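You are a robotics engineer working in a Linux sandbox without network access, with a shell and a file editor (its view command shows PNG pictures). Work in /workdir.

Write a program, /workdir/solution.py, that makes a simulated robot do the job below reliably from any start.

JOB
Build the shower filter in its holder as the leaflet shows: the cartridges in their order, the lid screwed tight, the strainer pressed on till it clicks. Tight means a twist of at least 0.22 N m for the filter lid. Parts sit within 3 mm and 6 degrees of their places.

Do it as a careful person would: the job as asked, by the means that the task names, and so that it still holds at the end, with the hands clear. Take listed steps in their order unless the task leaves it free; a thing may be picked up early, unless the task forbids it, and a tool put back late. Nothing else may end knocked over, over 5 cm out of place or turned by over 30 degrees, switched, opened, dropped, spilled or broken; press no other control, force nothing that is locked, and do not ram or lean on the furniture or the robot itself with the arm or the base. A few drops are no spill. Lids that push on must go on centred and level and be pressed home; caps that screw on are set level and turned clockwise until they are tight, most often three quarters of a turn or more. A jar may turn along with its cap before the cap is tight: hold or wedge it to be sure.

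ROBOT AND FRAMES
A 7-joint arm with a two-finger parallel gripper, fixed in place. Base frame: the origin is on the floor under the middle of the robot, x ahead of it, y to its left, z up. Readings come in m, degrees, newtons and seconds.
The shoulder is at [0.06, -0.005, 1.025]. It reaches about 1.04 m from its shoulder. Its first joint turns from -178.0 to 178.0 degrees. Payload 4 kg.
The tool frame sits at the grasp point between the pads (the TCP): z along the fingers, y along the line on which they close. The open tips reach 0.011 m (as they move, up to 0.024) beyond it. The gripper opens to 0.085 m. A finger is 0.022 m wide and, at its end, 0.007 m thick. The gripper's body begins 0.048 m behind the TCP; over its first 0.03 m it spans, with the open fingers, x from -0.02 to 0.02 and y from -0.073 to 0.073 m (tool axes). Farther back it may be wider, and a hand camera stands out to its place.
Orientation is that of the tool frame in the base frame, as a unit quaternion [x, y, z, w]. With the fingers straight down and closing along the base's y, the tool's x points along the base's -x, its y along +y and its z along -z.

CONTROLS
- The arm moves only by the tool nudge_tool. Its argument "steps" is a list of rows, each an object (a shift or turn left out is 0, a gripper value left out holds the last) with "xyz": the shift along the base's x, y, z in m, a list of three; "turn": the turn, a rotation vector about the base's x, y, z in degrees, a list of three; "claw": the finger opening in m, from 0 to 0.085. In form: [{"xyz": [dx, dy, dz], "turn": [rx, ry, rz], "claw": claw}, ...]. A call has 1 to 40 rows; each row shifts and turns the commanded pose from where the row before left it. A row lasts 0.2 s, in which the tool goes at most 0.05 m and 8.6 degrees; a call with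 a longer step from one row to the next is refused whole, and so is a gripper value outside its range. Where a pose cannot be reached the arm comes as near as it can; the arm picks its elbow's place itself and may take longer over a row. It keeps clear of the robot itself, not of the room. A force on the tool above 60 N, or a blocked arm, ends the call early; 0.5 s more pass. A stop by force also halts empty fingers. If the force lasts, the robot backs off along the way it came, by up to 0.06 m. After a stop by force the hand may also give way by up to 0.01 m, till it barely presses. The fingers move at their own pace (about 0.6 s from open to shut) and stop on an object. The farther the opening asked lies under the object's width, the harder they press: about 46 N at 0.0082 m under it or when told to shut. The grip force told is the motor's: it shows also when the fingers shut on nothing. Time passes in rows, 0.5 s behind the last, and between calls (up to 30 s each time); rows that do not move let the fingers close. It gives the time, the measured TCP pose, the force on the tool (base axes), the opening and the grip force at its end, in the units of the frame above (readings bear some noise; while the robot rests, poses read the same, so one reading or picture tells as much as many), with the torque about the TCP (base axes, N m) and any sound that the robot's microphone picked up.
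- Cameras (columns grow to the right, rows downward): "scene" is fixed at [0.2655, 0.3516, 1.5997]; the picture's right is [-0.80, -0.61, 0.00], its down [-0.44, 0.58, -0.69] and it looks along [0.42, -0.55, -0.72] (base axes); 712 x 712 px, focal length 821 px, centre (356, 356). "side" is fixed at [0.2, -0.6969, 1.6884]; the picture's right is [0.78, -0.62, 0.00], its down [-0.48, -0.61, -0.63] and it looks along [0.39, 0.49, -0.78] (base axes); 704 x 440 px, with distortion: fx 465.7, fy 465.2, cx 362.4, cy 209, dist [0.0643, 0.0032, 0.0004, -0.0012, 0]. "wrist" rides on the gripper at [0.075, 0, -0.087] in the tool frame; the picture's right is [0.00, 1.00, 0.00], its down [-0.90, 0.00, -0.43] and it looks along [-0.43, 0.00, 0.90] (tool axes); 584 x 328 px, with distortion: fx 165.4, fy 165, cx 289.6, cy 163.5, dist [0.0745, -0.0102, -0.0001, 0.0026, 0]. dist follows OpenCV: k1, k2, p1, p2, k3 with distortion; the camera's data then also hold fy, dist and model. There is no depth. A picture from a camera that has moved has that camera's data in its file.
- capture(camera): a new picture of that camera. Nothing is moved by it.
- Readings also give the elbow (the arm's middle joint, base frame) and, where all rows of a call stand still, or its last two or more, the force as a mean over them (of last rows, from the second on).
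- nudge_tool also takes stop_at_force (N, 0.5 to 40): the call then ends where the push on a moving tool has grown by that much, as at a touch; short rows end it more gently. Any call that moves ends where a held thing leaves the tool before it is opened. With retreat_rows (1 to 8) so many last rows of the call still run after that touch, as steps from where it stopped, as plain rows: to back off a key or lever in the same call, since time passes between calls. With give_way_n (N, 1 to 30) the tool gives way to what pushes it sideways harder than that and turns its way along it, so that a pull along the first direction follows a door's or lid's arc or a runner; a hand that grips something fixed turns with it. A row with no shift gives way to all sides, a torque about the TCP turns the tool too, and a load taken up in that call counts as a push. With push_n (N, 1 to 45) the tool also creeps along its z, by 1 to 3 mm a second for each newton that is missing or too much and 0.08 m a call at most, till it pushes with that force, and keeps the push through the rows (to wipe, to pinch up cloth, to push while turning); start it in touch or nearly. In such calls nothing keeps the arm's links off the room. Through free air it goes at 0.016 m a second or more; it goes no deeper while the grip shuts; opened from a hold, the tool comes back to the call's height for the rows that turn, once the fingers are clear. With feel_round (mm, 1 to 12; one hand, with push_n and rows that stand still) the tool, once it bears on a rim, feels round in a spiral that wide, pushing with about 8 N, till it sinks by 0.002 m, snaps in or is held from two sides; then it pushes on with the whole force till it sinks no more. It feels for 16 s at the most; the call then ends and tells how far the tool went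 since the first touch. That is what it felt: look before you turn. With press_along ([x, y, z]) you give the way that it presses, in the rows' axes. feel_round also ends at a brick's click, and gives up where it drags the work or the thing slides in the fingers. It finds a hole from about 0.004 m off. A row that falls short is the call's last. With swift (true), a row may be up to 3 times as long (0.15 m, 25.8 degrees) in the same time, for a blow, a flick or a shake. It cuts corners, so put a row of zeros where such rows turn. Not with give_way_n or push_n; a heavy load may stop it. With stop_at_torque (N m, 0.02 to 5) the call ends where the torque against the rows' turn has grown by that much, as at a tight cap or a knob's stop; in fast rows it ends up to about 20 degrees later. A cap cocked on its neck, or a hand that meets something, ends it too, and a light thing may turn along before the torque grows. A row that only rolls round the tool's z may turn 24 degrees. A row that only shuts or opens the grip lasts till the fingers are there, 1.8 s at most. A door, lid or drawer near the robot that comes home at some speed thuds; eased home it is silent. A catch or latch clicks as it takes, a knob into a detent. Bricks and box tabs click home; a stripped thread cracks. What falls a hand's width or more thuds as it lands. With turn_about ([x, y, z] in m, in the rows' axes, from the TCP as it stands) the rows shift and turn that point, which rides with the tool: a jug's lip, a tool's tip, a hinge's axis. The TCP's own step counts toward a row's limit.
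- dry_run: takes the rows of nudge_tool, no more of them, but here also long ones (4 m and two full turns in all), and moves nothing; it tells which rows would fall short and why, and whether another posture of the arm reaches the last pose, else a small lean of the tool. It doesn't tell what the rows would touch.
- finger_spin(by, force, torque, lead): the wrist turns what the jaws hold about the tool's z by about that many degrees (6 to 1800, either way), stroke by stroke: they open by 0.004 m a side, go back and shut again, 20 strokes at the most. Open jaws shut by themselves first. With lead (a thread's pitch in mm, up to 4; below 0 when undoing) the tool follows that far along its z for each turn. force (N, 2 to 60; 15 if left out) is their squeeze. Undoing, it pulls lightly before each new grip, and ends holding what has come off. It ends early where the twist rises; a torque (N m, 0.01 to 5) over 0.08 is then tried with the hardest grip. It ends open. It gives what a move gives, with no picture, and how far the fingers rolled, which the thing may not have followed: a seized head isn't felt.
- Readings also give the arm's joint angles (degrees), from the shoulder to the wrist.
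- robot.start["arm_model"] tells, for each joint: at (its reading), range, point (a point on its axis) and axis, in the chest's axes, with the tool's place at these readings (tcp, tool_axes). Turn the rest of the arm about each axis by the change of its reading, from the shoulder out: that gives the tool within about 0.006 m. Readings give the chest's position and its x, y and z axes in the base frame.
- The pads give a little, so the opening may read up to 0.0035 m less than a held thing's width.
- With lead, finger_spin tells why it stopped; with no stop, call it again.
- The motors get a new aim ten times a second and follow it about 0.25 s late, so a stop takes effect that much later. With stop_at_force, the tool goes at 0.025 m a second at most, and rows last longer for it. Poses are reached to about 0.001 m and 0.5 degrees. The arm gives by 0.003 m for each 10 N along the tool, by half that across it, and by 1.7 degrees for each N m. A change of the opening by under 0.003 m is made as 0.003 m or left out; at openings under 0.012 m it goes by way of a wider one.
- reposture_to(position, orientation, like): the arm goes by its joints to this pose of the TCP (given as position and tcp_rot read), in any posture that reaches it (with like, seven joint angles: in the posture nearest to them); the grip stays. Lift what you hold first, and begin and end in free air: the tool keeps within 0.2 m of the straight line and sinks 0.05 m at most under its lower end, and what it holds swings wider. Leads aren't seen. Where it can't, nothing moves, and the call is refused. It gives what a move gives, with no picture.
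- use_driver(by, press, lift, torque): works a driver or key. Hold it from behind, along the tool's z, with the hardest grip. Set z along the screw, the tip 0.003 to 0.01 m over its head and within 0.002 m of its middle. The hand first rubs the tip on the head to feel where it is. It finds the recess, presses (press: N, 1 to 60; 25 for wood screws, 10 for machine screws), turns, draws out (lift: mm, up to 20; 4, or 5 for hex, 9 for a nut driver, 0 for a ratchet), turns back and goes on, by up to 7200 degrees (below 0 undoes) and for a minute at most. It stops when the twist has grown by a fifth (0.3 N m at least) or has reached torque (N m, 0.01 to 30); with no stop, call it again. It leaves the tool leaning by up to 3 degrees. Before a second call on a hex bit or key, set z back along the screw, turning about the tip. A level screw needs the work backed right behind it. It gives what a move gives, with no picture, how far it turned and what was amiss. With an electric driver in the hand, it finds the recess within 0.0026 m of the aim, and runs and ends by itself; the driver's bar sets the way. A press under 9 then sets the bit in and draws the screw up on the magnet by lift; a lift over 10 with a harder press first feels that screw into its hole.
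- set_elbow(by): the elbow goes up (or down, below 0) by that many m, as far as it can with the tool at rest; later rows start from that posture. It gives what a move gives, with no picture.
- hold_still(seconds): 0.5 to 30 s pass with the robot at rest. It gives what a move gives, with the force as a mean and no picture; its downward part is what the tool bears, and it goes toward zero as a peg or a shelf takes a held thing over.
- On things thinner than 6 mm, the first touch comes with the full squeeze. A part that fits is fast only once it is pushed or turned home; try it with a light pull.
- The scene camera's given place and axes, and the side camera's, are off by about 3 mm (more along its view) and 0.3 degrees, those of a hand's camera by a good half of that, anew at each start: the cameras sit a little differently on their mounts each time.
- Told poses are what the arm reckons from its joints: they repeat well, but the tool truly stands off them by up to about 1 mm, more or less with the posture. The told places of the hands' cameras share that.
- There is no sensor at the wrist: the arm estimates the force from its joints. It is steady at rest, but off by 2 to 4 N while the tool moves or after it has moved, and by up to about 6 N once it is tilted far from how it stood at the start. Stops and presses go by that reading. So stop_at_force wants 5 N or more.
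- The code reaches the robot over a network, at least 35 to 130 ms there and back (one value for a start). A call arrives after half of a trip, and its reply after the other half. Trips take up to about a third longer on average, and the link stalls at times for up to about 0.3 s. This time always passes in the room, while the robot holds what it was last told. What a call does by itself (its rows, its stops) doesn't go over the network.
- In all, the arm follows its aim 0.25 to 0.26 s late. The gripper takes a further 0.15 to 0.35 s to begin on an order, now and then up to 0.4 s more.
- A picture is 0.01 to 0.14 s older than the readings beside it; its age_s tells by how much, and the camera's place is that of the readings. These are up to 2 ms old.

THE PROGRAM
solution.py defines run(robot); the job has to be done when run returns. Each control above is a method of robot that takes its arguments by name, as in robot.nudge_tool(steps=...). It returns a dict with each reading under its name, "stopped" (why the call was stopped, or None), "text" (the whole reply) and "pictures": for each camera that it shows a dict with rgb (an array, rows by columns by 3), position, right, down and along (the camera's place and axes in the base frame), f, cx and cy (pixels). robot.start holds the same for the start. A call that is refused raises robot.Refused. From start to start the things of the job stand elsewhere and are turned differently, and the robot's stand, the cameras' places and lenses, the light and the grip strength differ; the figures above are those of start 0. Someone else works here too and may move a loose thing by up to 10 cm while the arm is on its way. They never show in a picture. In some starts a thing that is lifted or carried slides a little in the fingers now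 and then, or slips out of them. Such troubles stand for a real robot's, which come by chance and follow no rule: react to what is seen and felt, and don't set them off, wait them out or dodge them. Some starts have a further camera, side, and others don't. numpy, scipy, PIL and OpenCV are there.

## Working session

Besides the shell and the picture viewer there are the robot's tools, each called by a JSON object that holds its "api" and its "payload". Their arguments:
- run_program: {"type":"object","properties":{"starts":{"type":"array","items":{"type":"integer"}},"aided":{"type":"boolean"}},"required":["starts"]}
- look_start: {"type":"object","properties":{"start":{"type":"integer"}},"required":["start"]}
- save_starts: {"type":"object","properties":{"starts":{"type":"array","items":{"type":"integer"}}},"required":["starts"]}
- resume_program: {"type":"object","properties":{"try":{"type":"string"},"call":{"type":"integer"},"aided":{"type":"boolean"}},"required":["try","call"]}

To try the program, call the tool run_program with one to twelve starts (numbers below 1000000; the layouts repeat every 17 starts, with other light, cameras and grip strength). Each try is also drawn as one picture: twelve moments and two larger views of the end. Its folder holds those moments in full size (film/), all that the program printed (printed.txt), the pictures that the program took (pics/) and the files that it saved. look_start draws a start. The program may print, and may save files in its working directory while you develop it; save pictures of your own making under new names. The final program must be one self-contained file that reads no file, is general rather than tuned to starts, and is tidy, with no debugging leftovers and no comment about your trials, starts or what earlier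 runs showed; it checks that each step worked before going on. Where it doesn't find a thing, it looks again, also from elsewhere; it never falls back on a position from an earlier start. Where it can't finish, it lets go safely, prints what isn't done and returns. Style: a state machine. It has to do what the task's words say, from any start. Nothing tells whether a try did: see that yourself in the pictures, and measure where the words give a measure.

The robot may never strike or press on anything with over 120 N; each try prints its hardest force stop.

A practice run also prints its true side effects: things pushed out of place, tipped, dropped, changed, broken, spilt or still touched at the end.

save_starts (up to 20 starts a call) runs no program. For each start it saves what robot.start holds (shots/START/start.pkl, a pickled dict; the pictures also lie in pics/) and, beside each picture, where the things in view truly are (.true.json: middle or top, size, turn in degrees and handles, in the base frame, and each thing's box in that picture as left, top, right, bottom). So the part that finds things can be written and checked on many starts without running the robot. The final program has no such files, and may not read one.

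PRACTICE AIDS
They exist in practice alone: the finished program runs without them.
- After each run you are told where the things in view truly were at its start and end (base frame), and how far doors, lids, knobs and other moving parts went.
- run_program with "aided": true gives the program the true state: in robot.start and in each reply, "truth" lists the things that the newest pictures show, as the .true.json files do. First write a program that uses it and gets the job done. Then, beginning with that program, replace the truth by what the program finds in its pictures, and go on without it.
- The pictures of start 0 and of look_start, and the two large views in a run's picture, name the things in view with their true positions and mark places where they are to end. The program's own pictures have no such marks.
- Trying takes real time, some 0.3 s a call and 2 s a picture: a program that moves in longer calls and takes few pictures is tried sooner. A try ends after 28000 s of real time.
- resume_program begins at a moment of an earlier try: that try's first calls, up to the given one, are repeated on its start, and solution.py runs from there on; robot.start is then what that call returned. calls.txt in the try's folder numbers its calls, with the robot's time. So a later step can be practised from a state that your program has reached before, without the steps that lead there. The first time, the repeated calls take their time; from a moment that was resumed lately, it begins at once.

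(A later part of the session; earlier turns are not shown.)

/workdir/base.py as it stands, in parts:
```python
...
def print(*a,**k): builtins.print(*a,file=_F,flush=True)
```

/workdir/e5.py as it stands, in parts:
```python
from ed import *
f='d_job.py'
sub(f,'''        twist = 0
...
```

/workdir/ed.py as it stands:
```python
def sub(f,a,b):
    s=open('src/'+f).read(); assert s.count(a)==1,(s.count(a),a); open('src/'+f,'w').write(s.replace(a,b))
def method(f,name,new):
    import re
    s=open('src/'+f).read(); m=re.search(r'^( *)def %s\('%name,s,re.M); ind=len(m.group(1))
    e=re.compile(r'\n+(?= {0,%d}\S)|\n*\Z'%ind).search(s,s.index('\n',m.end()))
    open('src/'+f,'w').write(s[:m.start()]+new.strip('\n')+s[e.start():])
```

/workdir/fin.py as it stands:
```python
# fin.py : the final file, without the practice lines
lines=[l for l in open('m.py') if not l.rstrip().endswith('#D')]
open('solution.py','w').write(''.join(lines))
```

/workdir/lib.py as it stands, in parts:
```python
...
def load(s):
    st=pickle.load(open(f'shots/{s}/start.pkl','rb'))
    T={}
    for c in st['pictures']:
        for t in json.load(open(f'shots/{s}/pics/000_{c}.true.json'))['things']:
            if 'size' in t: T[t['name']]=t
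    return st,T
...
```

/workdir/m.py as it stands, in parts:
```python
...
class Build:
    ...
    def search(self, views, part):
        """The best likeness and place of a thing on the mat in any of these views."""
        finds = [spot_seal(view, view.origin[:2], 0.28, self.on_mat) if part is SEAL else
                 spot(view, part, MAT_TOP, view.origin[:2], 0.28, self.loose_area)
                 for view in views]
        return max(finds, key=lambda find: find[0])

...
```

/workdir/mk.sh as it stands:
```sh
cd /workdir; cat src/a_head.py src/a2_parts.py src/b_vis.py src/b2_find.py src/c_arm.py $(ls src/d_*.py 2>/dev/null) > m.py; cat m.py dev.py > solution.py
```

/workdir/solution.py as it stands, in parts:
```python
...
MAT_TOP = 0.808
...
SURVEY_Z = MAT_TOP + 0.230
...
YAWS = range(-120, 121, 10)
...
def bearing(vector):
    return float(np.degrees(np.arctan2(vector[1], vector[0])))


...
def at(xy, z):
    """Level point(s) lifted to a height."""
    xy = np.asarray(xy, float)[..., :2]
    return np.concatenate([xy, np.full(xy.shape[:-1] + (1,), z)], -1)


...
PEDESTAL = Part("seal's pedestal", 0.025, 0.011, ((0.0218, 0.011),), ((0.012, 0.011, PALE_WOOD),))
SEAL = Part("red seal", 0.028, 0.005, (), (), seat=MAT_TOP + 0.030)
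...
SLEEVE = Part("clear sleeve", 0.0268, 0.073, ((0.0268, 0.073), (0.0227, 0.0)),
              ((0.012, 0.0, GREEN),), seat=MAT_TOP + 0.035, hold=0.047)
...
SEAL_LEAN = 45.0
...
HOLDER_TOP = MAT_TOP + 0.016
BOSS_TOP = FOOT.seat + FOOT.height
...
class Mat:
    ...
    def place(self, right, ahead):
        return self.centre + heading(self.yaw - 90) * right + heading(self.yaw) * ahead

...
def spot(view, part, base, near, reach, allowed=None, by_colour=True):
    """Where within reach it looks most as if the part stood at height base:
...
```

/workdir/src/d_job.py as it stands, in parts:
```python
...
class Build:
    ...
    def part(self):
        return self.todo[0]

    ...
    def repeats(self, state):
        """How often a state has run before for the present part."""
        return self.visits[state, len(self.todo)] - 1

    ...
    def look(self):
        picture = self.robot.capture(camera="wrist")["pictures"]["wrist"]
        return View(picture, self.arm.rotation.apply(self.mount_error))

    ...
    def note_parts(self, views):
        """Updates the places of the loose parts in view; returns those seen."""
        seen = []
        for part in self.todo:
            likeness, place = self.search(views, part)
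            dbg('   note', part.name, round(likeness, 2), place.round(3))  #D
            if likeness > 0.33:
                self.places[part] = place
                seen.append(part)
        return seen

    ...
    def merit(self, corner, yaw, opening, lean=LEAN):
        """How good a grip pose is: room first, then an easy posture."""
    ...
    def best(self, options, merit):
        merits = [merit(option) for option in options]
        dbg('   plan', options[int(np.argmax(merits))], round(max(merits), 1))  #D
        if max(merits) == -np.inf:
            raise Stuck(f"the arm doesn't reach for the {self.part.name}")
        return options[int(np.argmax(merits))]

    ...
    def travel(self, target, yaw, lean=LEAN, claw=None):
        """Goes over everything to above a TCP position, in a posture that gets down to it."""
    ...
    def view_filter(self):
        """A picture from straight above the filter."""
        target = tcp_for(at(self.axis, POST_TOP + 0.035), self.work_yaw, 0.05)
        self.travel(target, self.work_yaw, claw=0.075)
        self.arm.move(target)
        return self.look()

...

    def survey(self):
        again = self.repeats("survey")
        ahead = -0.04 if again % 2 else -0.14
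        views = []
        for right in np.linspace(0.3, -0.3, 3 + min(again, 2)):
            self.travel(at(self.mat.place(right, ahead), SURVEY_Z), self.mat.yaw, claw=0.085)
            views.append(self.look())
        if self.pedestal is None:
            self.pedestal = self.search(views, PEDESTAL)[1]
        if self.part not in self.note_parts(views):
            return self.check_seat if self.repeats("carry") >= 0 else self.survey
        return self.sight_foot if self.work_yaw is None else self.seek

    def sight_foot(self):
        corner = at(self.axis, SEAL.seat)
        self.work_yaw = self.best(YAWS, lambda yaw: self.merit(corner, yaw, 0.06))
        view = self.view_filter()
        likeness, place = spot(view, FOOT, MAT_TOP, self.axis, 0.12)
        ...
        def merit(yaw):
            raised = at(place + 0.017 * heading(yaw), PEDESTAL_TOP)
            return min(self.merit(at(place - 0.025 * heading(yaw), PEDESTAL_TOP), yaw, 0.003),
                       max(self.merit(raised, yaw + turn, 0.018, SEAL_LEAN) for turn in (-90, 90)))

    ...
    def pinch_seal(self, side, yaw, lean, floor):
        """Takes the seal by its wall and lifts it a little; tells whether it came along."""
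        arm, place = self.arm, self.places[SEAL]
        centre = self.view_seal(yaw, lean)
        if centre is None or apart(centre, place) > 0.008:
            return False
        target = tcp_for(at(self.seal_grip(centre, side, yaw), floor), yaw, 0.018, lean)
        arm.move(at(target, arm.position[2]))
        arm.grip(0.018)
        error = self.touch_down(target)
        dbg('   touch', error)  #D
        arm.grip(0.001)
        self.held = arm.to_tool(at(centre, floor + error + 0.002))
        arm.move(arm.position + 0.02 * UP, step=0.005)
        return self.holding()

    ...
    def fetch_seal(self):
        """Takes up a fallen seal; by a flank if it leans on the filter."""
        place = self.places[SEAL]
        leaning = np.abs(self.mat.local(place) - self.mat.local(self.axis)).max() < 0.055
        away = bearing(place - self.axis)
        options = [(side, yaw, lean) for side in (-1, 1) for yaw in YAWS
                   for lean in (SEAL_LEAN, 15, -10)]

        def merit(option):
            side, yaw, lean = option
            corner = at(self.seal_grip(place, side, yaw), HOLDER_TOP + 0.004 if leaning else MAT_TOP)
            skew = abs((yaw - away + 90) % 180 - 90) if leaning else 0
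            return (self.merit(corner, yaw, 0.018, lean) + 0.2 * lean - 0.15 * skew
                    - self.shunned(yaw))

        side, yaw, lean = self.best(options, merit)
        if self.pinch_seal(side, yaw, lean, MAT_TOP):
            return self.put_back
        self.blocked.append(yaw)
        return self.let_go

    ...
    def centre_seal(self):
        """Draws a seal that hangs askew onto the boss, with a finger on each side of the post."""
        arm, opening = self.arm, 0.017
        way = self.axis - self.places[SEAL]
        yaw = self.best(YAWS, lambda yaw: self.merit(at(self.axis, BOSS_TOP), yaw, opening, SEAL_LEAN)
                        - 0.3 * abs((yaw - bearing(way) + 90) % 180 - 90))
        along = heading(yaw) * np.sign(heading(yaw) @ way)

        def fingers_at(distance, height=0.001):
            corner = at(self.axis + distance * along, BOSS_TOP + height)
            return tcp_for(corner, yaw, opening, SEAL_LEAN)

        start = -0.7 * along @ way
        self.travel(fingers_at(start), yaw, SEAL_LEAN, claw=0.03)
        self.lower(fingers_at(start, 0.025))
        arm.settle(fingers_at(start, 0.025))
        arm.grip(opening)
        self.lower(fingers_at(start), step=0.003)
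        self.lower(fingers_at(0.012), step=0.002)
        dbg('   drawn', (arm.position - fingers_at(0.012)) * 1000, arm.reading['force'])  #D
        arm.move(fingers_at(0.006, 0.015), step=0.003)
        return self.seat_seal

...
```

```bash
cd /workdir && head -8 runs/037_start113/out.txt | cut -c1-200; python3 - <<'EOF'
# detection margins: per part, best likeness at the true place and best false likeness, from the logs
import glob,re,pickle,collections,numpy as np
names={'red seal':'red seal','white cartridge':'white filter cartridge','black cartridge':'black filter cartridge','orange cartridge':'orange filter cartridge','clear sleeve':'clear sleeve','lid':'filter lid','blue strainer':'blue strainer'}
order=list(names)
S=collections.defaultdict(list);K=collections.defaultdict(list);F=collections.defaultdict(list);C=collections.defaultdict(list)
for d in sorted(glob.glob('runs/03[125]_*')):
    L=pickle.load(open(d+'/log.pkl','rb')); pic=None
    for l in open(d+'/out.txt'):
        m=re.search(r'PIC (\d+)',l)
        if m: pic=L[int(m.group(1))][1]
        m=re.match(r"STATE \('(\w+)', (\d)",l)
        if m: st,n=m.group(1),int(m.group(2))
        m=re.match(r'   note ([a-z ]+) (\S+) \[(.*)\]',l)
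        if m:
            nm,lk,p=m.group(1),float(m.group(2)),np.array(m.group(3).split(),float)
            ok=np.linalg.norm(p-pic['truth'][names[nm]]['centre'][:2])<.015
            if not ok: F[nm].append((lk,d[5:],st))
            if st=='survey': S[nm].append(lk if ok else -lk)
            elif nm==order[7-n] and ok: K[nm].append(lk)
        m=re.match(r'   (close|held|seat|foot) ([0-9.]+) ',l)
        if m: C[m.group(1),order[7-n]].append(round(float(m.group(2)),2))
for n in order: print(n,'survey',sorted(S[n])[:4],'seek',sorted(K[n])[:4],'false',sorted(F[n])[::-1][:3])
for k in sorted(C): print(k,sorted(C[k])[:4])
EOF
```

```text
STATE ('find_workplace', 7)
  1 reposture_to REFUSED it found no way there; nothing moved
  2 find_workplace/reposture t 8.9 [0.41, -0.0781, 1.0881] F [-2.2, 0.8, 0.8] M [-0.1, -0.51, -0.07] w 0.0853 0.1 J [-12, 6, 0, 91, 0, 81, 12] 
  3 find_workplace/reposture/move t 10.4 [0.41, -0.0765, 1.038] F [-1.6, -2.7, -0.1] M [0.49, -0.23, 0.34] w 0.0853 0.0 J [-11, -13, 9, 130, -19, 31, 36] 
STATE ('calibrate', 7)
  4 calibrate/grip t 11.2 [0.41, -0.0764, 1.038] F [-1.3, -2.6, 0.0] M [0.49, -0.2, 0.33] w 0.0853 0.0 J [-11, -13, 9, 130, -19, 31, 36] 
  5 calibrate/move t 11.9 [0.4098, -0.0779, 1.038] F [-1.2, -1.9, -0.5] M [0.39, -0.15, 0.26] w 0.0853 0.0 J [-12, -12, 9, 130, -19, 31, 35] 
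  6 calibrate/look PIC 0 wrist
red seal survey [0.65, 0.74, 0.76, 0.77] seek [0.37, 0.38, 0.39, 0.4] false [(0.15, '032_start11', 'seek')]
white cartridge survey [0.65, 0.68, 0.7, 0.71] seek [0.69, 0.69, 0.7, 0.71] false [(0.23, '035_start111', 'seek'), (0.22, '032_start11', 'seek'), (0.21, '032_start11', 'seek')]
black cartridge survey [0.52, 0.53, 0.56, 0.58] seek [0.64, 0.64, 0.65, 0.65] false [(0.24, '035_start106', 'seek'), (0.23, '035_start112', 'seek'), (0.23, '035_start112', 'seek')]
orange cartridge survey [0.75, 0.76, 0.77, 0.78] seek [0.77, 0.77, 0.77, 0.77] false [(0.33, '031_start10', 'seek'), (0.32, '035_start112', 'seek'), (0.14, '035_start107', 'seek')]
clear sleeve survey [-0.22, 0.3, 0.31, 0.32] seek [0.37, 0.51, 0.55, 0.55] false [(0.28, '035_start111', 'seek'), (0.25, '035_start111', 'seek'), (0.23, '035_start112', 'seek')]
lid survey [0.44, 0.46, 0.48, 0.48] seek [0.44, 0.45, 0.45, 0.46] false [(0.27, '031_start0', 'seek'), (0.26, '031_start0', 'seek'), (0.17, '031_start1', 'seek')]
blue strainer survey [0.53, 0.55, 0.56, 0.57] seek [0.62, 0.63, 0.66, 0.68] false [(0.22, '031_start2', 'seek'), (0.21, '035_start111', 'seek'), (0.21, '035_start104', 'seek')]
('close', 'black cartridge') [0.51, 0.54, 0.54, 0.55]
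('close', 'blue strainer') [0.71, 0.72, 0.73, 0.73]
('close', 'clear sleeve') [0.63, 0.66, 0.66, 0.66]
('close', 'lid') [0.5, 0.51, 0.51, 0.52]
('close', 'orange cartridge') [0.76, 0.77, 0.77, 0.77]
('close', 'white cartridge') [0.66, 0.68, 0.68, 0.69]
('foot', 'red seal') [0.63, 0.66, 0.66, 0.67]
('held', 'black cartridge') [0.4, 0.41, 0.43, 0.43]
('held', 'blue strainer') [0.5, 0.52, 0.58, 0.6]
('held', 'clear sleeve') [0.39, 0.42, 0.43, 0.43]
('held', 'lid') [0.45, 0.46, 0.46, 0.49]
('held', 'orange cartridge') [0.59, 0.6, 0.61, 0.62]
('held', 'white cartridge') [0.35, 0.35, 0.38, 0.39]
('seat', 'black cartridge') [0.6, 0.6, 0.6, 0.6]
('seat', 'blue strainer') [0.8, 0.8, 0.8, 0.81]
('seat', 'clear sleeve') [0.29, 0.3, 0.33, 0.33]
('seat', 'lid') [0.51, 0.53, 0.53, 0.53]
('seat', 'orange cartridge') [0.44, 0.45, 0.47, 0.47]
('seat', 'white cartridge') [0.45, 0.47, 0.48, 0.48]
```

```bash
cd /workdir && cat > e6.py <<'EOF'
from ed import *
f='d_job.py'
method(f,'survey','''
    def survey(self):
        """Looks along the whole mat; from other places each time a part is missed."""
        again = self.repeats("survey")
        ahead = -0.04 if again % 2 else -0.14
        views = []
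        for right in np.linspace(0.3, -0.3, 4 + min(again, 2)):
            self.travel(at(self.mat.place(right, ahead), SURVEY_Z), self.mat.yaw, claw=0.085)
            views.append(self.look())
        if self.pedestal is None:
            self.pedestal = self.search(views, PEDESTAL)[1]
        if self.part not in self.note_parts(views):
            return self.check_seat if self.repeats("carry") >= 0 else self.survey
        if len(self.places) < len(self.todo) and again < 2:
            return self.survey
        return self.sight_foot if self.work_yaw is None else self.seek
''')
sub(f,"if likeness > 0.33:","if likeness > (0.25 if part is SEAL else 0.34):")
EOF
python3 e6.py && sh mk.sh && python3 fin.py && python3 -c "import solution" && (python3 -m pyflakes solution.py; awk 'length>100{print FILENAME": "FNR": "length}' solution.py; grep -nE "dbg|truth|open\(" solution.py; wc -l solution.py; sed -n '/^class Stuck/,/# States: the seal/p' solution.py | sed -n '1,60p;150,240p')
```

```text
solution.py: 858: 101
solution.py: 922: 102
solution.py: 1084: 101
1165 solution.py
class Stuck(Exception):
    """A step can't be done."""


class Build:
    """The job. Each state does one step, checks it, and returns the next state."""

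    def __init__(self, robot):
        self.robot = robot
        self.arm = Arm(robot)
        self.todo = list(LEAFLET_ORDER)
        self.mount_error = np.zeros(3)
        self.mat = None
        self.axis = None        # where the filter's axis stands
        self.work_yaw = None    # the hand's yaw when it works at the filter
        self.pedestal = None
        self.places = {}        # where each loose part was last seen
        self.stand = None       # middle of the underside of the part to be taken next
        self.held = None        # middle of the held part's underside, in tool axes
        self.grasp = None       # yaw and lean with which it was taken
        self.blocked = []       # yaws at which taking the part has failed
        self.pressed_home = False
        self.lid_turn = 0.0
        self.visits = Counter()

    @property
    def part(self):
        return self.todo[0]

    def run(self):
        state = self.find_workplace
        try:
            while state:
                visit = state.__name__, len(self.todo)
                self.visits[visit] += 1
                if self.visits[visit] > MOST_VISITS:
                    raise Stuck(f"the step '{state.__name__}' keeps failing")
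                state = state()
        except (Stuck, self.robot.Refused) as reason:
            self.give_up(reason)

    def repeats(self, state):
        """How often a state has run before for the present part."""
        return self.visits[state, len(self.todo)] - 1

    # Looking

    def look(self):
        picture = self.robot.capture(camera="wrist")["pictures"]["wrist"]
        return View(picture, self.arm.rotation.apply(self.mount_error))

    def on_mat(self, points):
        return (np.abs(self.mat.local(points)) < MAT_SIZE / 2 + 0.02).all(-1)

    def loose_area(self, points):
        """Where a rigid part may stand: on the mat, clear of the filter and of the seal."""
        taken = [self.axis] + ([self.places[SEAL]] if SEAL in self.places else [])
        clear = [np.linalg.norm(points - place, axis=-1) > room
                 for place, room in zip(taken, (0.045, 0.025))]
        return self.on_mat(points) & np.all(clear, 0)
    def lower(self, target, step=0.005, force=6):
        """Goes gently to a position; tells whether it touched something first."""
        return self.arm.move(target, step=step, stop_at_force=force)

    def touch_down(self, target):
        """Feels for a surface near a TCP position, and stops just clear of it."""
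        if not self.lower(target + 0.003 * UP):
            self.arm.settle(target + 0.003 * UP)
            self.lower(target - 0.003 * UP, step=0.0006, force=5)
        touch = self.arm.position
        self.arm.move(touch + 0.008 * UP)
        self.arm.move(touch + 0.002 * UP, step=0.002)
        self.arm.move(at(target, touch[2] + 0.0005))
        return touch[2] - target[2]

    def view_filter(self):
        """A picture from straight above the filter."""
        target = tcp_for(at(self.axis, POST_TOP + 0.035), self.work_yaw, 0.05)
        self.travel(target, self.work_yaw, claw=0.075)
        self.arm.move(target)
        return self.look()

    def touch_filter(self, height, opening, yaw):
        """Sets the fingertips down on both sides of the filter's axis; returns the
        TCP position that they have at this height."""
        arm = self.arm
        target = tcp_for(at(self.axis, height), yaw, opening)
        arm.move(at(target, max(arm.position[2], target[2] + 0.03)), yaw)
        arm.grip(opening)
        if not self.lower(target + 0.016 * UP):
            arm.settle(target + 0.016 * UP)
            self.lower(target - 0.005 * UP, step=0.003)
        return target

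    # States: finding things

    def find_workplace(self):
        pictures = self.robot.start["pictures"]
        self.mat = find_mat(View(picture) for picture in pictures.values())
        for side in (-0.25, 0.25):
            if self.mat is None:
                self.arm.reposture(np.array([0.38, side, MAT_TOP + 0.35]), 0, LEAN)
                self.mat = find_mat(View(self.robot.capture(camera=name)["pictures"][name])
                                    for name in pictures)
        if self.mat is None:
            raise Stuck("the work mat isn't to be seen")
        self.arm.reposture(at(self.mat.place(0, -0.14), SURVEY_Z), self.mat.yaw, LEAN)
        return self.calibrate

    def calibrate(self):
        arm = self.arm
        arm.grip(0.085)
        errors = []
        for ahead in (-0.14, -0.10, -0.06):
            arm.move(at(self.mat.place(0, ahead), SURVEY_Z))
            view = self.look()
            errors.append(camera_error(view, arm.position, arm.rotation, 0.085))
        self.mount_error = self.mount_error + np.median(errors, 0)
        view = self.look()
        self.mat = find_mat([view]) or self.mat
        likeness, self.axis = spot(view, FOOT, MAT_TOP, self.mat.centre, 0.25, self.on_mat)
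        return self.survey if likeness > 0.1 else self.calibrate

    def survey(self):
        """Looks along the whole mat; from other places each time a part is missed."""
        again = self.repeats("survey")
        ahead = -0.04 if again % 2 else -0.14
        views = []
        for right in np.linspace(0.3, -0.3, 4 + min(again, 2)):
            self.travel(at(self.mat.place(right, ahead), SURVEY_Z), self.mat.yaw, claw=0.085)
            views.append(self.look())
        if self.pedestal is None:
            self.pedestal = self.search(views, PEDESTAL)[1]
        if self.part not in self.note_parts(views):
            return self.check_seat if self.repeats("carry") >= 0 else self.survey
        if len(self.places) < len(self.todo) and again < 2:
            return self.survey
        return self.sight_foot if self.work_yaw is None else self.seek

    def sight_foot(self):
        corner = at(self.axis, SEAL.seat)
        self.work_yaw = self.best(YAWS, lambda yaw: self.merit(corner, yaw, 0.06))
        view = self.view_filter()
        likeness, place = spot(view, FOOT, MAT_TOP, self.axis, 0.12)
        if likeness < 0.3:
            self.work_yaw = None
            return self.calibrate
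        moved = np.linalg.norm(place - self.axis)
        self.axis = measure(view, FOOT, place, MAT_TOP)
        return self.sight_foot if moved > 0.01 else self.seek
python3.13: No module named pyflakes
```

```bash
cd /workdir && cat > e7.py <<'EOF'
from ed import *
f='d_job.py'
sub(f,'''        away = bearing(place - self.axis)
''','''        floor = HOLDER_TOP + 0.004 if leaning else MAT_TOP
        away = bearing(place - self.axis)
''')
sub(f,"side, yaw), HOLDER_TOP + 0.004 if leaning else MAT_TOP)","side, yaw), floor)")
sub(f,'''        way = self.axis - self.places[SEAL]
        yaw = self.best(YAWS, lambda yaw: self.merit(at(self.axis, BOSS_TOP), yaw, opening, SEAL_LEAN)
''','''        boss, way = at(self.axis, BOSS_TOP), self.axis - self.places[SEAL]
        yaw = self.best(YAWS, lambda yaw: self.merit(boss, yaw, opening, SEAL_LEAN)
''')
sub(f,'''        view = self.view_filter()
        likeness, place = spot(view, part, part.seat, self.axis, 0.008, by_colour=part is not SLEEVE)
''','''        likeness, place = spot(self.view_filter(), part, part.seat, self.axis, 0.008,
                               by_colour=part is not SLEEVE)
''')
EOF
python3 e7.py && sh mk.sh && python3 fin.py && python3 -c "import solution" && awk 'length>100{print FILENAME": "FNR": "length}' solution.py; cp solution.py final_v1.py
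```

```text
(no output)
```

{"api": "run_program", "payload": {"starts": [199,200,201,202,203,204,205,206,207,208,209,215]}}

```text
start 199: the program ran to its end; ended at 637 s after 432 calls; force stops 0; side effects: none; picture: runs/038_start199/film.png
truly, at the start (base frame, m): red seal middle [0.61, 0.049, 0.819], turned -91.0 degrees; white filter cartridge middle [0.489, -0.492, 0.818], turned -54.0 degrees; black filter cartridge middle [0.508, 0.014, 0.818], turned 123.0 degrees; orange filter cartridge middle [0.475, -0.342, 0.818], turned -65.0 degrees; clear sleeve middle [0.653, 0.224, 0.844], turned 65.0 degrees; filter lid middle [0.621, -0.189, 0.825], turned 11.0 degrees; blue strainer middle [0.551, -0.381, 0.816], turned 141.0 degrees; filter foot middle [0.567, -0.101, 0.868], turned -91.0 degrees; filter work board middle [0.552, -0.1, 0.812], turned -91.0 degrees
truly, at the end (base frame, m): red seal middle [0.567, -0.1, 0.841], turned 2.0 degrees; white filter cartridge middle [0.568, -0.1, 0.859], turned -27.0 degrees; black filter cartridge middle [0.568, -0.101, 0.879], turned -150.0 degrees; orange filter cartridge middle [0.568, -0.101, 0.899], turned -40.0 degrees; clear sleeve middle [0.567, -0.1, 0.88], turned 101.0 degrees; filter lid middle [0.567, -0.101, 0.929], turned -55.0 degrees; blue strainer middle [0.567, -0.101, 0.941], turned 171.0 degrees; filter foot middle [0.567, -0.101, 0.868], turned -94.0 degrees; filter work board middle [0.552, -0.1, 0.812], turned -91.0 degrees; filter leaflet middle [0.771, -0.104, 0.933], turned -91.0 degrees; dabber dish middle [0.724, -0.388, 0.89], slid to -0.0 (shut 0.0, open 0.004)
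truly, parts that move: dabber dish slides from 0 (shut) to 4 (open) mm: -0 at the start, -0 to -0 on the way, -0 at the end; nail care drawer slides from 0 (shut) to 425 (open) mm: 0 at the start, 0 to 0 on the way, 0 at the end; wax warmer dial turns from 0 (shut) to 140 (open) degrees: 0 at the start, 0 to 0 on the way, 0 at the end; roller set lid turns from 0 (shut) to 92 (open) degrees: -0 at the start, -0 to -0 on the way, -0 at the end; sanitizer start button slides from 0 (shut) to 2 (open) mm: -0 at the start, -0 to -0 on the way, -0 at the end; makeup drawer slides from 0 (shut) to 425 (open) mm: 0 at the start, 0 to 0 on the way, 0 at the end; sanitizer box lid turns from 0 (shut) to 100 (open) degrees: -0 at the start, -0 to -0 on the way, -0 at the end; wax warmer lid turns from 0 (shut) to 100 (open) degrees: -0 at the start, -0 to -0 on the way, -0 at the end
The shower filter is built.

start 200: the program ran to its end; ended at 681 s after 542 calls; force stops 0; side effects: none; picture: runs/038_start200/film.png
truly, at the start (base frame, m): red seal middle [0.613, 0.172, 0.819], turned -84.0 degrees; white filter cartridge middle [0.658, -0.045, 0.818], turned -104.0 degrees; black filter cartridge middle [0.444, 0.303, 0.818], turned -114.0 degrees; orange filter cartridge middle [0.676, -0.159, 0.818], turned 125.0 degrees; clear sleeve middle [0.613, 0.372, 0.844], turned 54.0 degrees; filter lid middle [0.502, 0.055, 0.825], turned -148.0 degrees; blue strainer middle [0.511, -0.353, 0.816], turned -161.0 degrees; filter foot middle [0.59, 0.018, 0.868], turned -83.0 degrees; filter work board middle [0.576, 0.016, 0.812], turned -83.0 degrees; dabber dish middle [0.783, -0.247, 0.89], slid to -0.0 (shut 0.0, open 0.004)
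truly, at the end (base frame, m): red seal middle [0.591, 0.018, 0.841], turned -64.0 degrees; white filter cartridge middle [0.591, 0.018, 0.859], turned 138.0 degrees; black filter cartridge middle [0.591, 0.017, 0.879], turned -145.0 degrees; orange filter cartridge middle [0.591, 0.018, 0.899], turned 68.0 degrees; clear sleeve middle [0.667, 0.08, 0.835], turned -154.0 degrees; filter lid middle [0.502, 0.055, 0.825], turned -148.0 degrees; blue strainer middle [0.511, -0.353, 0.816], turned -161.0 degrees; filter foot middle [0.591, 0.018, 0.868], turned -82.0 degrees; filter work board middle [0.576, 0.016, 0.812], turned -83.0 degrees; filter leaflet middle [0.793, 0.041, 0.933], turned -83.0 degrees
truly, parts that move: dabber dish slides from 0 (shut) to 4 (open) mm: -0 at the start, -0 to -0 on the way, -0 at the end; nail care drawer slides from 0 (shut) to 425 (open) mm: 0 at the start, 0 to 0 on the way, 0 at the end; roller set lid turns from 0 (shut) to 92 (open) degrees: -0 at the start, -0 to -0 on the way, -0 at the end; makeup drawer slides from 0 (shut) to 425 (open) mm: 0 at the start, 0 to 0 on the way, 0 at the end; sanitizer start button slides from 0 (shut) to 2 (open) mm: -0 at the start, -0 to -0 on the way, -0 at the end; wax warmer lid turns from 0 (shut) to 100 (open) degrees: -0 at the start, -0 to -0 on the way, -0 at the end
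Stopped: the step 'seek' keeps failing. Not done: clear sleeve, lid, blue strainer.

start 201: the program ran to its end; ended at 651 s after 433 calls; force stops 0; side effects: none; picture: runs/038_start201/film.png
truly, at the start (base frame, m): red seal middle [0.593, -0.002, 0.819], turned -93.0 degrees; white filter cartridge middle [0.452, -0.019, 0.818], turned 48.0 degrees; black filter cartridge middle [0.609, -0.081, 0.818], turned 140.0 degrees; orange filter cartridge middle [0.58, -0.437, 0.818], turned -79.0 degrees; clear sleeve middle [0.575, 0.236, 0.844], turned 96.0 degrees; filter lid middle [0.496, -0.251, 0.825], turned -20.0 degrees; blue strainer middle [0.568, -0.285, 0.816], turned -131.0 degrees; filter foot middle [0.545, -0.15, 0.868], turned -93.0 degrees; filter work board middle [0.53, -0.149, 0.812], turned -93.0 degrees; filter leaflet middle [0.749, -0.16, 0.933], turned -93.0 degrees; dabber dish middle [0.693, -0.442, 0.89], slid to -0.0 (shut 0.0, open 0.004); spare toothbrush head middle [0.709, 0.113, 0.838], turned -93.0 degrees; spare toothbrush head middle [0.711, 0.143, 0.838], turned -93.0 degrees; polish remover dabber middle [0.693, -0.442, 0.841], turned -93.0 degrees
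truly, at the end (base frame, m): red seal middle [0.546, -0.15, 0.841], turned -35.0 degrees; white filter cartridge middle [0.546, -0.149, 0.859], turned -4.0 degrees; black filter cartridge middle [0.546, -0.15, 0.879], turned -125.0 degrees; orange filter cartridge middle [0.546, -0.15, 0.899], turned -63.0 degrees; clear sleeve middle [0.546, -0.15, 0.88], turned 122.0 degrees; filter lid middle [0.545, -0.15, 0.929], turned -50.0 degrees; blue strainer middle [0.545, -0.15, 0.941], turned -121.0 degrees; filter foot middle [0.545, -0.15, 0.868], turned -95.0 degrees; filter work board middle [0.53, -0.149, 0.812], turned -93.0 degrees; filter leaflet middle [0.749, -0.16, 0.933], turned -93.0 degrees; dabber dish middle [0.693, -0.442, 0.89], slid to -0.0 (shut 0.0, open 0.004)
truly, parts that move: dabber dish slides from 0 (shut) to 4 (open) mm: -0 at the start, -0 to -0 on the way, -0 at the end; nail care drawer slides from 0 (shut) to 425 (open) mm: 0 at the start, 0 to 0 on the way, 0 at the end; wax warmer dial turns from 0 (shut) to 140 (open) degrees: 0 at the start, 0 to 0 on the way, 0 at the end; roller set lid turns from 0 (shut) to 92 (open) degrees: -0 at the start, -0 to -0 on the way, -0 at the end; makeup drawer slides from 0 (shut) to 425 (open) mm: 0 at the start, 0 to 0 on the way, 0 at the end; sanitizer start button slides from 0 (shut) to 2 (open) mm: -0 at the start, -0 to -0 on the way, -0 at the end
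The shower filter is built.

start 202: the program ran to its end; ended at 696 s after 454 calls; force stops 0; side effects: none; picture: runs/038_start202/film.png
truly, at the start (base frame, m): red seal middle [0.578, 0.07, 0.819], turned -84.0 degrees; white filter cartridge middle [0.55, -0.28, 0.818], turned 22.0 degrees; black filter cartridge middle [0.435, 0.027, 0.818], turned 165.0 degrees; orange filter cartridge middle [0.478, -0.276, 0.818], turned 121.0 degrees; clear sleeve middle [0.539, 0.289, 0.844], turned -11.0 degrees; filter lid middle [0.519, -0.389, 0.825], turned -131.0 degrees; blue strainer middle [0.498, -0.147, 0.816], turned 98.0 degrees; filter foot middle [0.554, -0.084, 0.868], turned -84.0 degrees; filter work board middle [0.539, -0.085, 0.812], turned -84.0 degrees
truly, at the end (base frame, m): red seal middle [0.555, -0.084, 0.841], turned 140.0 degrees; white filter cartridge middle [0.555, -0.083, 0.859], turned 40.0 degrees; black filter cartridge middle [0.555, -0.084, 0.879], turned -116.0 degrees; orange filter cartridge middle [0.555, -0.083, 0.899], turned 136.0 degrees; clear sleeve middle [0.555, -0.083, 0.88], turned 25.0 degrees; filter lid middle [0.554, -0.084, 0.929], turned -174.0 degrees; blue strainer middle [0.554, -0.084, 0.941], turned 90.0 degrees; filter foot middle [0.554, -0.084, 0.868], turned -87.0 degrees; filter work board middle [0.54, -0.085, 0.812], turned -84.0 degrees; filter leaflet middle [0.757, -0.062, 0.933], turned -84.0 degrees
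truly, parts that move: dabber dish slides from 0 (shut) to 4 (open) mm: -0 at the start, -0 to -0 on the way, -0 at the end; nail care drawer slides from 0 (shut) to 425 (open) mm: 0 at the start, 0 to 0 on the way, 0 at the end; wax warmer dial turns from 0 (shut) to 140 (open) degrees: 0 at the start, 0 to 0 on the way, 0 at the end; roller set lid turns from 0 (shut) to 92 (open) degrees: -0 at the start, -0 to -0 on the way, -0 at the end; makeup drawer slides from 0 (shut) to 425 (open) mm: 0 at the start, 0 to 0 on the way, 0 at the end; sanitizer start button slides from 0 (shut) to 2 (open) mm: -0 at the start, -0 to -0 on the way, -0 at the end
The shower filter is built.

start 203: the program ran to its end; ended at 719 s after 472 calls; force stops 0; side effects: none; picture: runs/038_start203/film.png
truly, at the start (base frame, m): red seal middle [0.738, 0.002, 0.819], turned -90.0 degrees; white filter cartridge middle [0.628, -0.113, 0.818], turned -120.0 degrees; black filter cartridge middle [0.684, 0.176, 0.818], turned 101.0 degrees; orange filter cartridge middle [0.74, -0.485, 0.818], turned 38.0 degrees; clear sleeve middle [0.673, 0.246, 0.844], turned -85.0 degrees; filter lid middle [0.656, -0.242, 0.825], turned 3.0 degrees; blue strainer middle [0.613, -0.445, 0.816], turned -4.0 degrees
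truly, at the end (base frame, m): red seal middle [0.698, -0.148, 0.841], turned -9.0 degrees; white filter cartridge middle [0.698, -0.148, 0.859], turned -124.0 degrees; black filter cartridge middle [0.698, -0.148, 0.879], turned 27.0 degrees; orange filter cartridge middle [0.698, -0.148, 0.899], turned 76.0 degrees; clear sleeve middle [0.697, -0.148, 0.88], turned -60.0 degrees; filter lid middle [0.698, -0.148, 0.929], turned -81.0 degrees; blue strainer middle [0.698, -0.148, 0.941], turned 19.0 degrees; filter foot middle [0.698, -0.148, 0.868], turned -93.0 degrees; filter work board middle [0.683, -0.148, 0.812], turned -90.0 degrees; filter leaflet middle [0.901, -0.148, 0.933], turned -90.0 degrees
truly, parts that move: dabber dish slides from 0 (shut) to 4 (open) mm: -0 at the start, -0 to -0 on the way, -0 at the end; nail care drawer slides from 0 (shut) to 425 (open) mm: 0 at the start, 0 to 0 on the way, 0 at the end; wax warmer dial turns from 0 (shut) to 140 (open) degrees: 0 at the start, 0 to 0 on the way, 0 at the end; roller set lid turns from 0 (shut) to 92 (open) degrees: -0 at the start, -0 to -0 on the way, -0 at the end; sanitizer start button slides from 0 (shut) to 2 (open) mm: -0 at the start, -0 to -0 on the way, -0 at the end; makeup drawer slides from 0 (shut) to 425 (open) mm: 0 at the start, 0 to 0 on the way, 0 at the end
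The shower filter is built.

start 204: the program ran to its end; ended at 683 s after 441 calls; force stops 0; side effects: none; picture: runs/038_start204/film.png
truly, at the start (base frame, m): red seal middle [0.725, -0.13, 0.819], turned -97.0 degrees; white filter cartridge middle [0.581, -0.333, 0.818], turned 26.0 degrees; black filter cartridge middle [0.673, 0.123, 0.818], turned -164.0 degrees; orange filter cartridge middle [0.642, -0.636, 0.818], turned 112.0 degrees; clear sleeve middle [0.748, 0.105, 0.844], turned -113.0 degrees; filter lid middle [0.593, -0.223, 0.825], turned 74.0 degrees; blue strainer middle [0.669, -0.346, 0.816], turned 79.0 degrees
truly, at the end (base frame, m): red seal middle [0.669, -0.275, 0.841], turned -168.0 degrees; white filter cartridge middle [0.668, -0.275, 0.859], turned -46.0 degrees; black filter cartridge middle [0.668, -0.275, 0.879], turned 163.0 degrees; orange filter cartridge middle [0.668, -0.275, 0.899], turned 100.0 degrees; clear sleeve middle [0.668, -0.274, 0.88], turned -158.0 degrees; filter lid middle [0.668, -0.275, 0.929], turned -41.0 degrees; blue strainer middle [0.668, -0.275, 0.941], turned -20.0 degrees; filter foot middle [0.668, -0.275, 0.868], turned -99.0 degrees; filter work board middle [0.653, -0.273, 0.812], turned -96.0 degrees; filter leaflet middle [0.87, -0.298, 0.933], turned -96.0 degrees
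truly, parts that move: dabber dish slides from 0 (shut) to 4 (open) mm: -0 at the start, -0 to -0 on the way, -0 at the end; nail care drawer slides from 0 (shut) to 425 (open) mm: 0 at the start, 0 to 0 on the way, 0 at the end; wax warmer dial turns from 0 (shut) to 140 (open) degrees: 0 at the start, 0 to 0 on the way, 0 at the end; roller set lid turns from 0 (shut) to 92 (open) degrees: -0 at the start, -0 to -0 on the way, -0 at the end; sanitizer start button slides from 0 (shut) to 2 (open) mm: -0 at the start, -0 to -0 on the way, -0 at the end; makeup drawer slides from 0 (shut) to 425 (open) mm: 0 at the start, 0 to 0 on the way, 0 at the end; wax warmer lid turns from 0 (shut) to 100 (open) degrees: -0 at the start, -0 to -0 on the way, -0 at the end
The shower filter is built.

start 205: the program ran to its end; ended at 727 s after 484 calls; force stops 0; side effects: none; picture: runs/038_start205/film.png
truly, at the start (base frame, m): red seal middle [0.686, 0.02, 0.819], turned -96.0 degrees; white filter cartridge middle [0.569, -0.192, 0.818], turned -14.0 degrees; black filter cartridge middle [0.579, 0.064, 0.818], turned -27.0 degrees; orange filter cartridge middle [0.517, -0.101, 0.818], turned 168.0 degrees; clear sleeve middle [0.699, 0.162, 0.844], turned 22.0 degrees; filter lid middle [0.613, -0.416, 0.825], turned 163.0 degrees; blue strainer middle [0.547, -0.272, 0.816], turned 94.0 degrees; filter foot middle [0.631, -0.126, 0.868], turned -96.0 degrees; filter work board middle [0.616, -0.124, 0.812], turned -96.0 degrees
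truly, at the end (base frame, m): red seal middle [0.632, -0.125, 0.841], turned -99.0 degrees; white filter cartridge middle [0.632, -0.125, 0.859], turned -24.0 degrees; black filter cartridge middle [0.632, -0.126, 0.879], turned 27.0 degrees; orange filter cartridge middle [0.631, -0.125, 0.899], turned 158.0 degrees; clear sleeve middle [0.632, -0.126, 0.88], turned 78.0 degrees; filter lid middle [0.632, -0.126, 0.929], turned 134.0 degrees; blue strainer middle [0.632, -0.126, 0.941], turned 116.0 degrees; filter foot middle [0.632, -0.126, 0.868], turned -96.0 degrees; filter work board middle [0.616, -0.124, 0.812], turned -96.0 degrees; filter leaflet middle [0.834, -0.146, 0.933], turned -96.0 degrees
truly, parts that move: dabber dish slides from 0 (shut) to 4 (open) mm: -0 at the start, -0 to -0 on the way, -0 at the end; nail care drawer slides from 0 (shut) to 425 (open) mm: 0 at the start, 0 to 0 on the way, 0 at the end; roller set switch turns from -11 (shut) to 11 (open) degrees: -11 at the start, -11 to -11 on the way, -11 at the end; roller set lid turns from 0 (shut) to 92 (open) degrees: -0 at the start, -0 to -0 on the way, -0 at the end; makeup drawer slides from 0 (shut) to 425 (open) mm: 0 at the start, 0 to 0 on the way, 0 at the end; sanitizer start button slides from 0 (shut) to 2 (open) mm: -0 at the start, -0 to -0 on the way, -0 at the end
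The shower filter is built.

start 206: the program ran to its end; ended at 689 s after 464 calls; force stops 0; side effects: none; picture: runs/038_start206/film.png
truly, at the start (base frame, m): red seal middle [0.628, 0.018, 0.819], turned -95.0 degrees; white filter cartridge middle [0.448, -0.251, 0.818], turned 9.0 degrees; black filter cartridge middle [0.555, -0.032, 0.818], turned 116.0 degrees; orange filter cartridge middle [0.534, -0.434, 0.818], turned 97.0 degrees; clear sleeve middle [0.672, 0.17, 0.844], turned 146.0 degrees; filter lid middle [0.547, -0.349, 0.825], turned 159.0 degrees; blue strainer middle [0.555, -0.516, 0.816], turned 53.0 degrees
truly, at the end (base frame, m): red seal middle [0.575, -0.127, 0.841], turned -12.0 degrees; white filter cartridge middle [0.575, -0.127, 0.859], turned 17.0 degrees; black filter cartridge middle [0.575, -0.128, 0.879], turned -150.0 degrees; orange filter cartridge middle [0.575, -0.128, 0.899], turned 95.0 degrees; clear sleeve middle [0.575, -0.127, 0.88], turned -168.0 degrees; filter lid middle [0.575, -0.127, 0.929], turned 139.0 degrees; blue strainer middle [0.575, -0.127, 0.941], turned 94.0 degrees; filter foot middle [0.575, -0.127, 0.868], turned -98.0 degrees; filter work board middle [0.56, -0.126, 0.812], turned -95.0 degrees; filter leaflet middle [0.778, -0.146, 0.933], turned -95.0 degrees
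truly, parts that move: dabber dish slides from 0 (shut) to 4 (open) mm: -0 at the start, -0 to -0 on the way, -0 at the end; nail care drawer slides from 0 (shut) to 425 (open) mm: 0 at the start, 0 to 0 on the way, 0 at the end; wax warmer dial turns from 0 (shut) to 140 (open) degrees: 0 at the start, 0 to 0 on the way, 0 at the end; sanitizer start button slides from 0 (shut) to 2 (open) mm: -0 at the start, -0 to -0 on the way, -0 at the end; makeup drawer slides from 0 (shut) to 425 (open) mm: 0 at the start, 0 to 0 on the way, 0 at the end
The shower filter is built.

start 207: the program ran to its end; ended at 677 s after 462 calls; force stops 0; side effects: none; picture: runs/038_start207/film.png
truly, at the start (base frame, m): red seal middle [0.697, -0.069, 0.819], turned -94.0 degrees; white filter cartridge middle [0.587, -0.107, 0.818], turned 43.0 degrees; black filter cartridge middle [0.742, 0.192, 0.818], turned -17.0 degrees; orange filter cartridge middle [0.579, -0.404, 0.818], turned -149.0 degrees; clear sleeve middle [0.552, 0.001, 0.844], turned 56.0 degrees; filter lid middle [0.575, -0.477, 0.825], turned 5.0 degrees; blue strainer middle [0.554, -0.305, 0.816], turned -22.0 degrees; filter foot middle [0.646, -0.216, 0.868], turned -94.0 degrees; filter work board middle [0.632, -0.215, 0.812], turned -94.0 degrees
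truly, at the end (base frame, m): red seal middle [0.647, -0.216, 0.841], turned -10.0 degrees; white filter cartridge middle [0.646, -0.215, 0.859], turned 29.0 degrees; black filter cartridge middle [0.646, -0.215, 0.879], turned 10.0 degrees; orange filter cartridge middle [0.647, -0.215, 0.899], turned -52.0 degrees; clear sleeve middle [0.646, -0.216, 0.88], turned 112.0 degrees; filter lid middle [0.647, -0.216, 0.929], turned 39.0 degrees; blue strainer middle [0.647, -0.216, 0.941], turned -14.0 degrees; filter foot middle [0.647, -0.216, 0.868], turned -97.0 degrees; filter work board middle [0.632, -0.215, 0.812], turned -94.0 degrees; filter leaflet middle [0.85, -0.23, 0.933], turned -94.0 degrees; dabber dish middle [0.787, -0.512, 0.89], slid to -0.0 (shut 0.0, open 0.004)
truly, parts that move: dabber dish slides from 0 (shut) to 4 (open) mm: -0 at the start, -0 to -0 on the way, -0 at the end; nail care drawer slides from 0 (shut) to 425 (open) mm: 0 at the start, 0 to 0 on the way, 0 at the end; wax warmer dial turns from 0 (shut) to 140 (open) degrees: 0 at the start, 0 to 0 on the way, 0 at the end; roller set lid turns from 0 (shut) to 92 (open) degrees: -0 at the start, -0 to -0 on the way, -0 at the end; makeup drawer slides from 0 (shut) to 425 (open) mm: 0 at the start, 0 to 0 on the way, 0 at the end; sanitizer start button slides from 0 (shut) to 2 (open) mm: -0 at the start, -0 to -0 on the way, -0 at the end
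The shower filter is built.

start 208: the program ran to its end; ended at 810 s after 517 calls; force stops 0; side effects: none; picture: runs/038_start208/film.png
truly, at the start (base frame, m): red seal middle [0.574, -0.068, 0.819], turned -94.0 degrees; white filter cartridge middle [0.562, -0.557, 0.818], turned 15.0 degrees; black filter cartridge middle [0.481, 0.14, 0.818], turned 133.0 degrees; orange filter cartridge middle [0.475, -0.417, 0.818], turned -11.0 degrees; clear sleeve middle [0.452, -0.102, 0.844], turned -134.0 degrees; filter lid middle [0.398, -0.518, 0.825], turned 96.0 degrees; blue strainer middle [0.494, -0.541, 0.816], turned -111.0 degrees; filter foot middle [0.525, -0.215, 0.868], turned -94.0 degrees; filter work board middle [0.51, -0.214, 0.812], turned -94.0 degrees
truly, at the end (base frame, m): red seal middle [0.525, -0.215, 0.841], turned 15.0 degrees; white filter cartridge middle [0.525, -0.215, 0.859], turned 32.0 degrees; black filter cartridge middle [0.524, -0.215, 0.879], turned -170.0 degrees; orange filter cartridge middle [0.524, -0.216, 0.899], turned -16.0 degrees; clear sleeve middle [0.524, -0.215, 0.88], turned -168.0 degrees; filter lid middle [0.525, -0.215, 0.929], turned 67.0 degrees; blue strainer middle [0.525, -0.215, 0.941], turned -88.0 degrees; filter foot middle [0.525, -0.215, 0.868], turned -96.0 degrees; filter work board middle [0.51, -0.214, 0.812], turned -94.0 degrees; filter leaflet middle [0.728, -0.228, 0.933], turned -94.0 degrees
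truly, parts that move: dabber dish slides from 0 (shut) to 4 (open) mm: -0 at the start, -0 to -0 on the way, -0 at the end; nail care drawer slides from 0 (shut) to 425 (open) mm: 0 at the start, 0 to 0 on the way, 0 at the end; wax warmer dial turns from 0 (shut) to 140 (open) degrees: 0 at the start, 0 to 0 on the way, 0 at the end; roller set lid turns from 0 (shut) to 92 (open) degrees: -0 at the start, -0 to -0 on the way, -0 at the end; makeup drawer slides from 0 (shut) to 425 (open) mm: 0 at the start, 0 to 0 on the way, 0 at the end; sanitizer start button slides from 0 (shut) to 2 (open) mm: -0 at the start, -0 to -0 on the way, -0 at the end
The shower filter is built.

start 209: the program ran to its end; ended at 677 s after 426 calls; force stops 1, the hardest at 60 N; side effects: none; picture: runs/038_start209/film.png
truly, at the start (base frame, m): red seal middle [0.615, 0.044, 0.819], turned -88.0 degrees; white filter cartridge middle [0.504, -0.242, 0.818], turned -59.0 degrees; black filter cartridge middle [0.462, -0.015, 0.818], turned -169.0 degrees; orange filter cartridge middle [0.57, -0.519, 0.818], turned -17.0 degrees; clear sleeve middle [0.495, 0.083, 0.844], turned -25.0 degrees; filter lid middle [0.51, -0.342, 0.825], turned -73.0 degrees; blue strainer middle [0.505, -0.148, 0.816], turned -172.0 degrees; filter foot middle [0.58, -0.107, 0.868], turned -88.0 degrees; filter work board middle [0.565, -0.108, 0.812], turned -88.0 degrees; filter leaflet middle [0.783, -0.101, 0.933], turned -88.0 degrees; spare toothbrush head middle [0.722, 0.168, 0.838], turned -88.0 degrees
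truly, at the end (base frame, m): red seal middle [0.58, -0.107, 0.841], turned -43.0 degrees; white filter cartridge middle [0.58, -0.107, 0.859], turned 41.0 degrees; black filter cartridge middle [0.58, -0.107, 0.879], turned 151.0 degrees; orange filter cartridge middle [0.58, -0.107, 0.899], turned 15.0 degrees; clear sleeve middle [0.579, -0.107, 0.88], turned 56.0 degrees; filter lid middle [0.58, -0.107, 0.929], turned -93.0 degrees; blue strainer middle [0.58, -0.107, 0.941], turned -171.0 degrees; filter foot middle [0.58, -0.107, 0.868], turned -88.0 degrees; filter work board middle [0.565, -0.108, 0.812], turned -88.0 degrees; filter leaflet middle [0.783, -0.101, 0.933], turned -88.0 degrees
truly, parts that move: dabber dish slides from 0 (shut) to 4 (open) mm: -0 at the start, -0 to -0 on the way, -0 at the end; nail care drawer slides from 0 (shut) to 425 (open) mm: 0 at the start, 0 to 0 on the way, 0 at the end; roller set lid turns from 0 (shut) to 92 (open) degrees: -0 at the start, -0 to -0 on the way, -0 at the end; makeup drawer slides from 0 (shut) to 425 (open) mm: 0 at the start, 0 to 0 on the way, 0 at the end; hair styling drawer slides from 0 (shut) to 425 (open) mm: 0 at the start, 0 to 0 on the way, 0 at the end; wax warmer lid turns from 0 (shut) to 100 (open) degrees: -0 at the start, -0 to -0 on the way, -0 at the end
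The shower filter is built.

start 215: the program ran to its end; ended at 690 s after 464 calls; force stops 0; side effects: none; picture: runs/038_start215/film.png
truly, at the start (base frame, m): red seal middle [0.611, 0.071, 0.819], turned -89.0 degrees; white filter cartridge middle [0.482, -0.459, 0.818], turned 129.0 degrees; black filter cartridge middle [0.496, 0.034, 0.818], turned -146.0 degrees; orange filter cartridge middle [0.564, -0.217, 0.818], turned -78.0 degrees; clear sleeve middle [0.625, 0.31, 0.844], turned -28.0 degrees; filter lid middle [0.653, -0.4, 0.825], turned -159.0 degrees; blue strainer middle [0.639, -0.194, 0.816], turned 153.0 degrees; filter foot middle [0.573, -0.079, 0.868], turned -89.0 degrees; filter work board middle [0.558, -0.079, 0.812], turned -89.0 degrees; filter leaflet middle [0.776, -0.076, 0.933], turned -89.0 degrees; spare toothbrush head middle [0.72, 0.193, 0.838], turned -89.0 degrees
truly, at the end (base frame, m): red seal middle [0.573, -0.079, 0.841], turned -25.0 degrees; white filter cartridge middle [0.573, -0.079, 0.859], turned 157.0 degrees; black filter cartridge middle [0.573, -0.079, 0.879], turned -57.0 degrees; orange filter cartridge middle [0.572, -0.079, 0.899], turned -70.0 degrees; clear sleeve middle [0.574, -0.079, 0.88], turned -2.0 degrees; filter lid middle [0.573, -0.079, 0.929], turned -176.0 degrees; blue strainer middle [0.573, -0.079, 0.941], turned 163.0 degrees; filter foot middle [0.573, -0.079, 0.868], turned -92.0 degrees; filter work board middle [0.558, -0.079, 0.812], turned -89.0 degrees; filter leaflet middle [0.776, -0.076, 0.933], turned -89.0 degrees; dabber dish middle [0.738, -0.362, 0.89], slid to -0.0 (shut 0.0, open 0.004)
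truly, parts that move: dabber dish slides from 0 (shut) to 4 (open) mm: -0 at the start, -0 to -0 on the way, -0 at the end; nail care drawer slides from 0 (shut) to 425 (open) mm: 0 at the start, 0 to 0 on the way, 0 at the end; wax warmer dial turns from 0 (shut) to 140 (open) degrees: 0 at the start, 0 to 0 on the way, 0 at the end; roller set lid turns from 0 (shut) to 92 (open) degrees: -0 at the start, -0 to -0 on the way, -0 at the end; makeup drawer slides from 0 (shut) to 425 (open) mm: 0 at the start, 0 to 0 on the way, 0 at the end; sanitizer start button slides from 0 (shut) to 2 (open) mm: -0 at the start, -0 to -0 on the way, -0 at the end; first aid drawer slides from 0 (shut) to 425 (open) mm: 0 at the start, 0 to 0 on the way, 0 at the end; wax warmer lid turns from 0 (shut) to 100 (open) degrees: -0 at the start, -0 to -0 on the way, -0 at the end
The shower filter is built.
```

```bash
cd /workdir && sh mk.sh; head -c 600 runs/038_start209/calls.txt | head -3; grep -v -E "nudge_tool$|capture$|dry_run$" runs/038_start209/calls.txt | head
```

```text
1 12.1 s reposture_to
2 12.9 s nudge_tool
3 13.7 s nudge_tool
1 12.1 s reposture_to
262 391.7 s reposture_to
```

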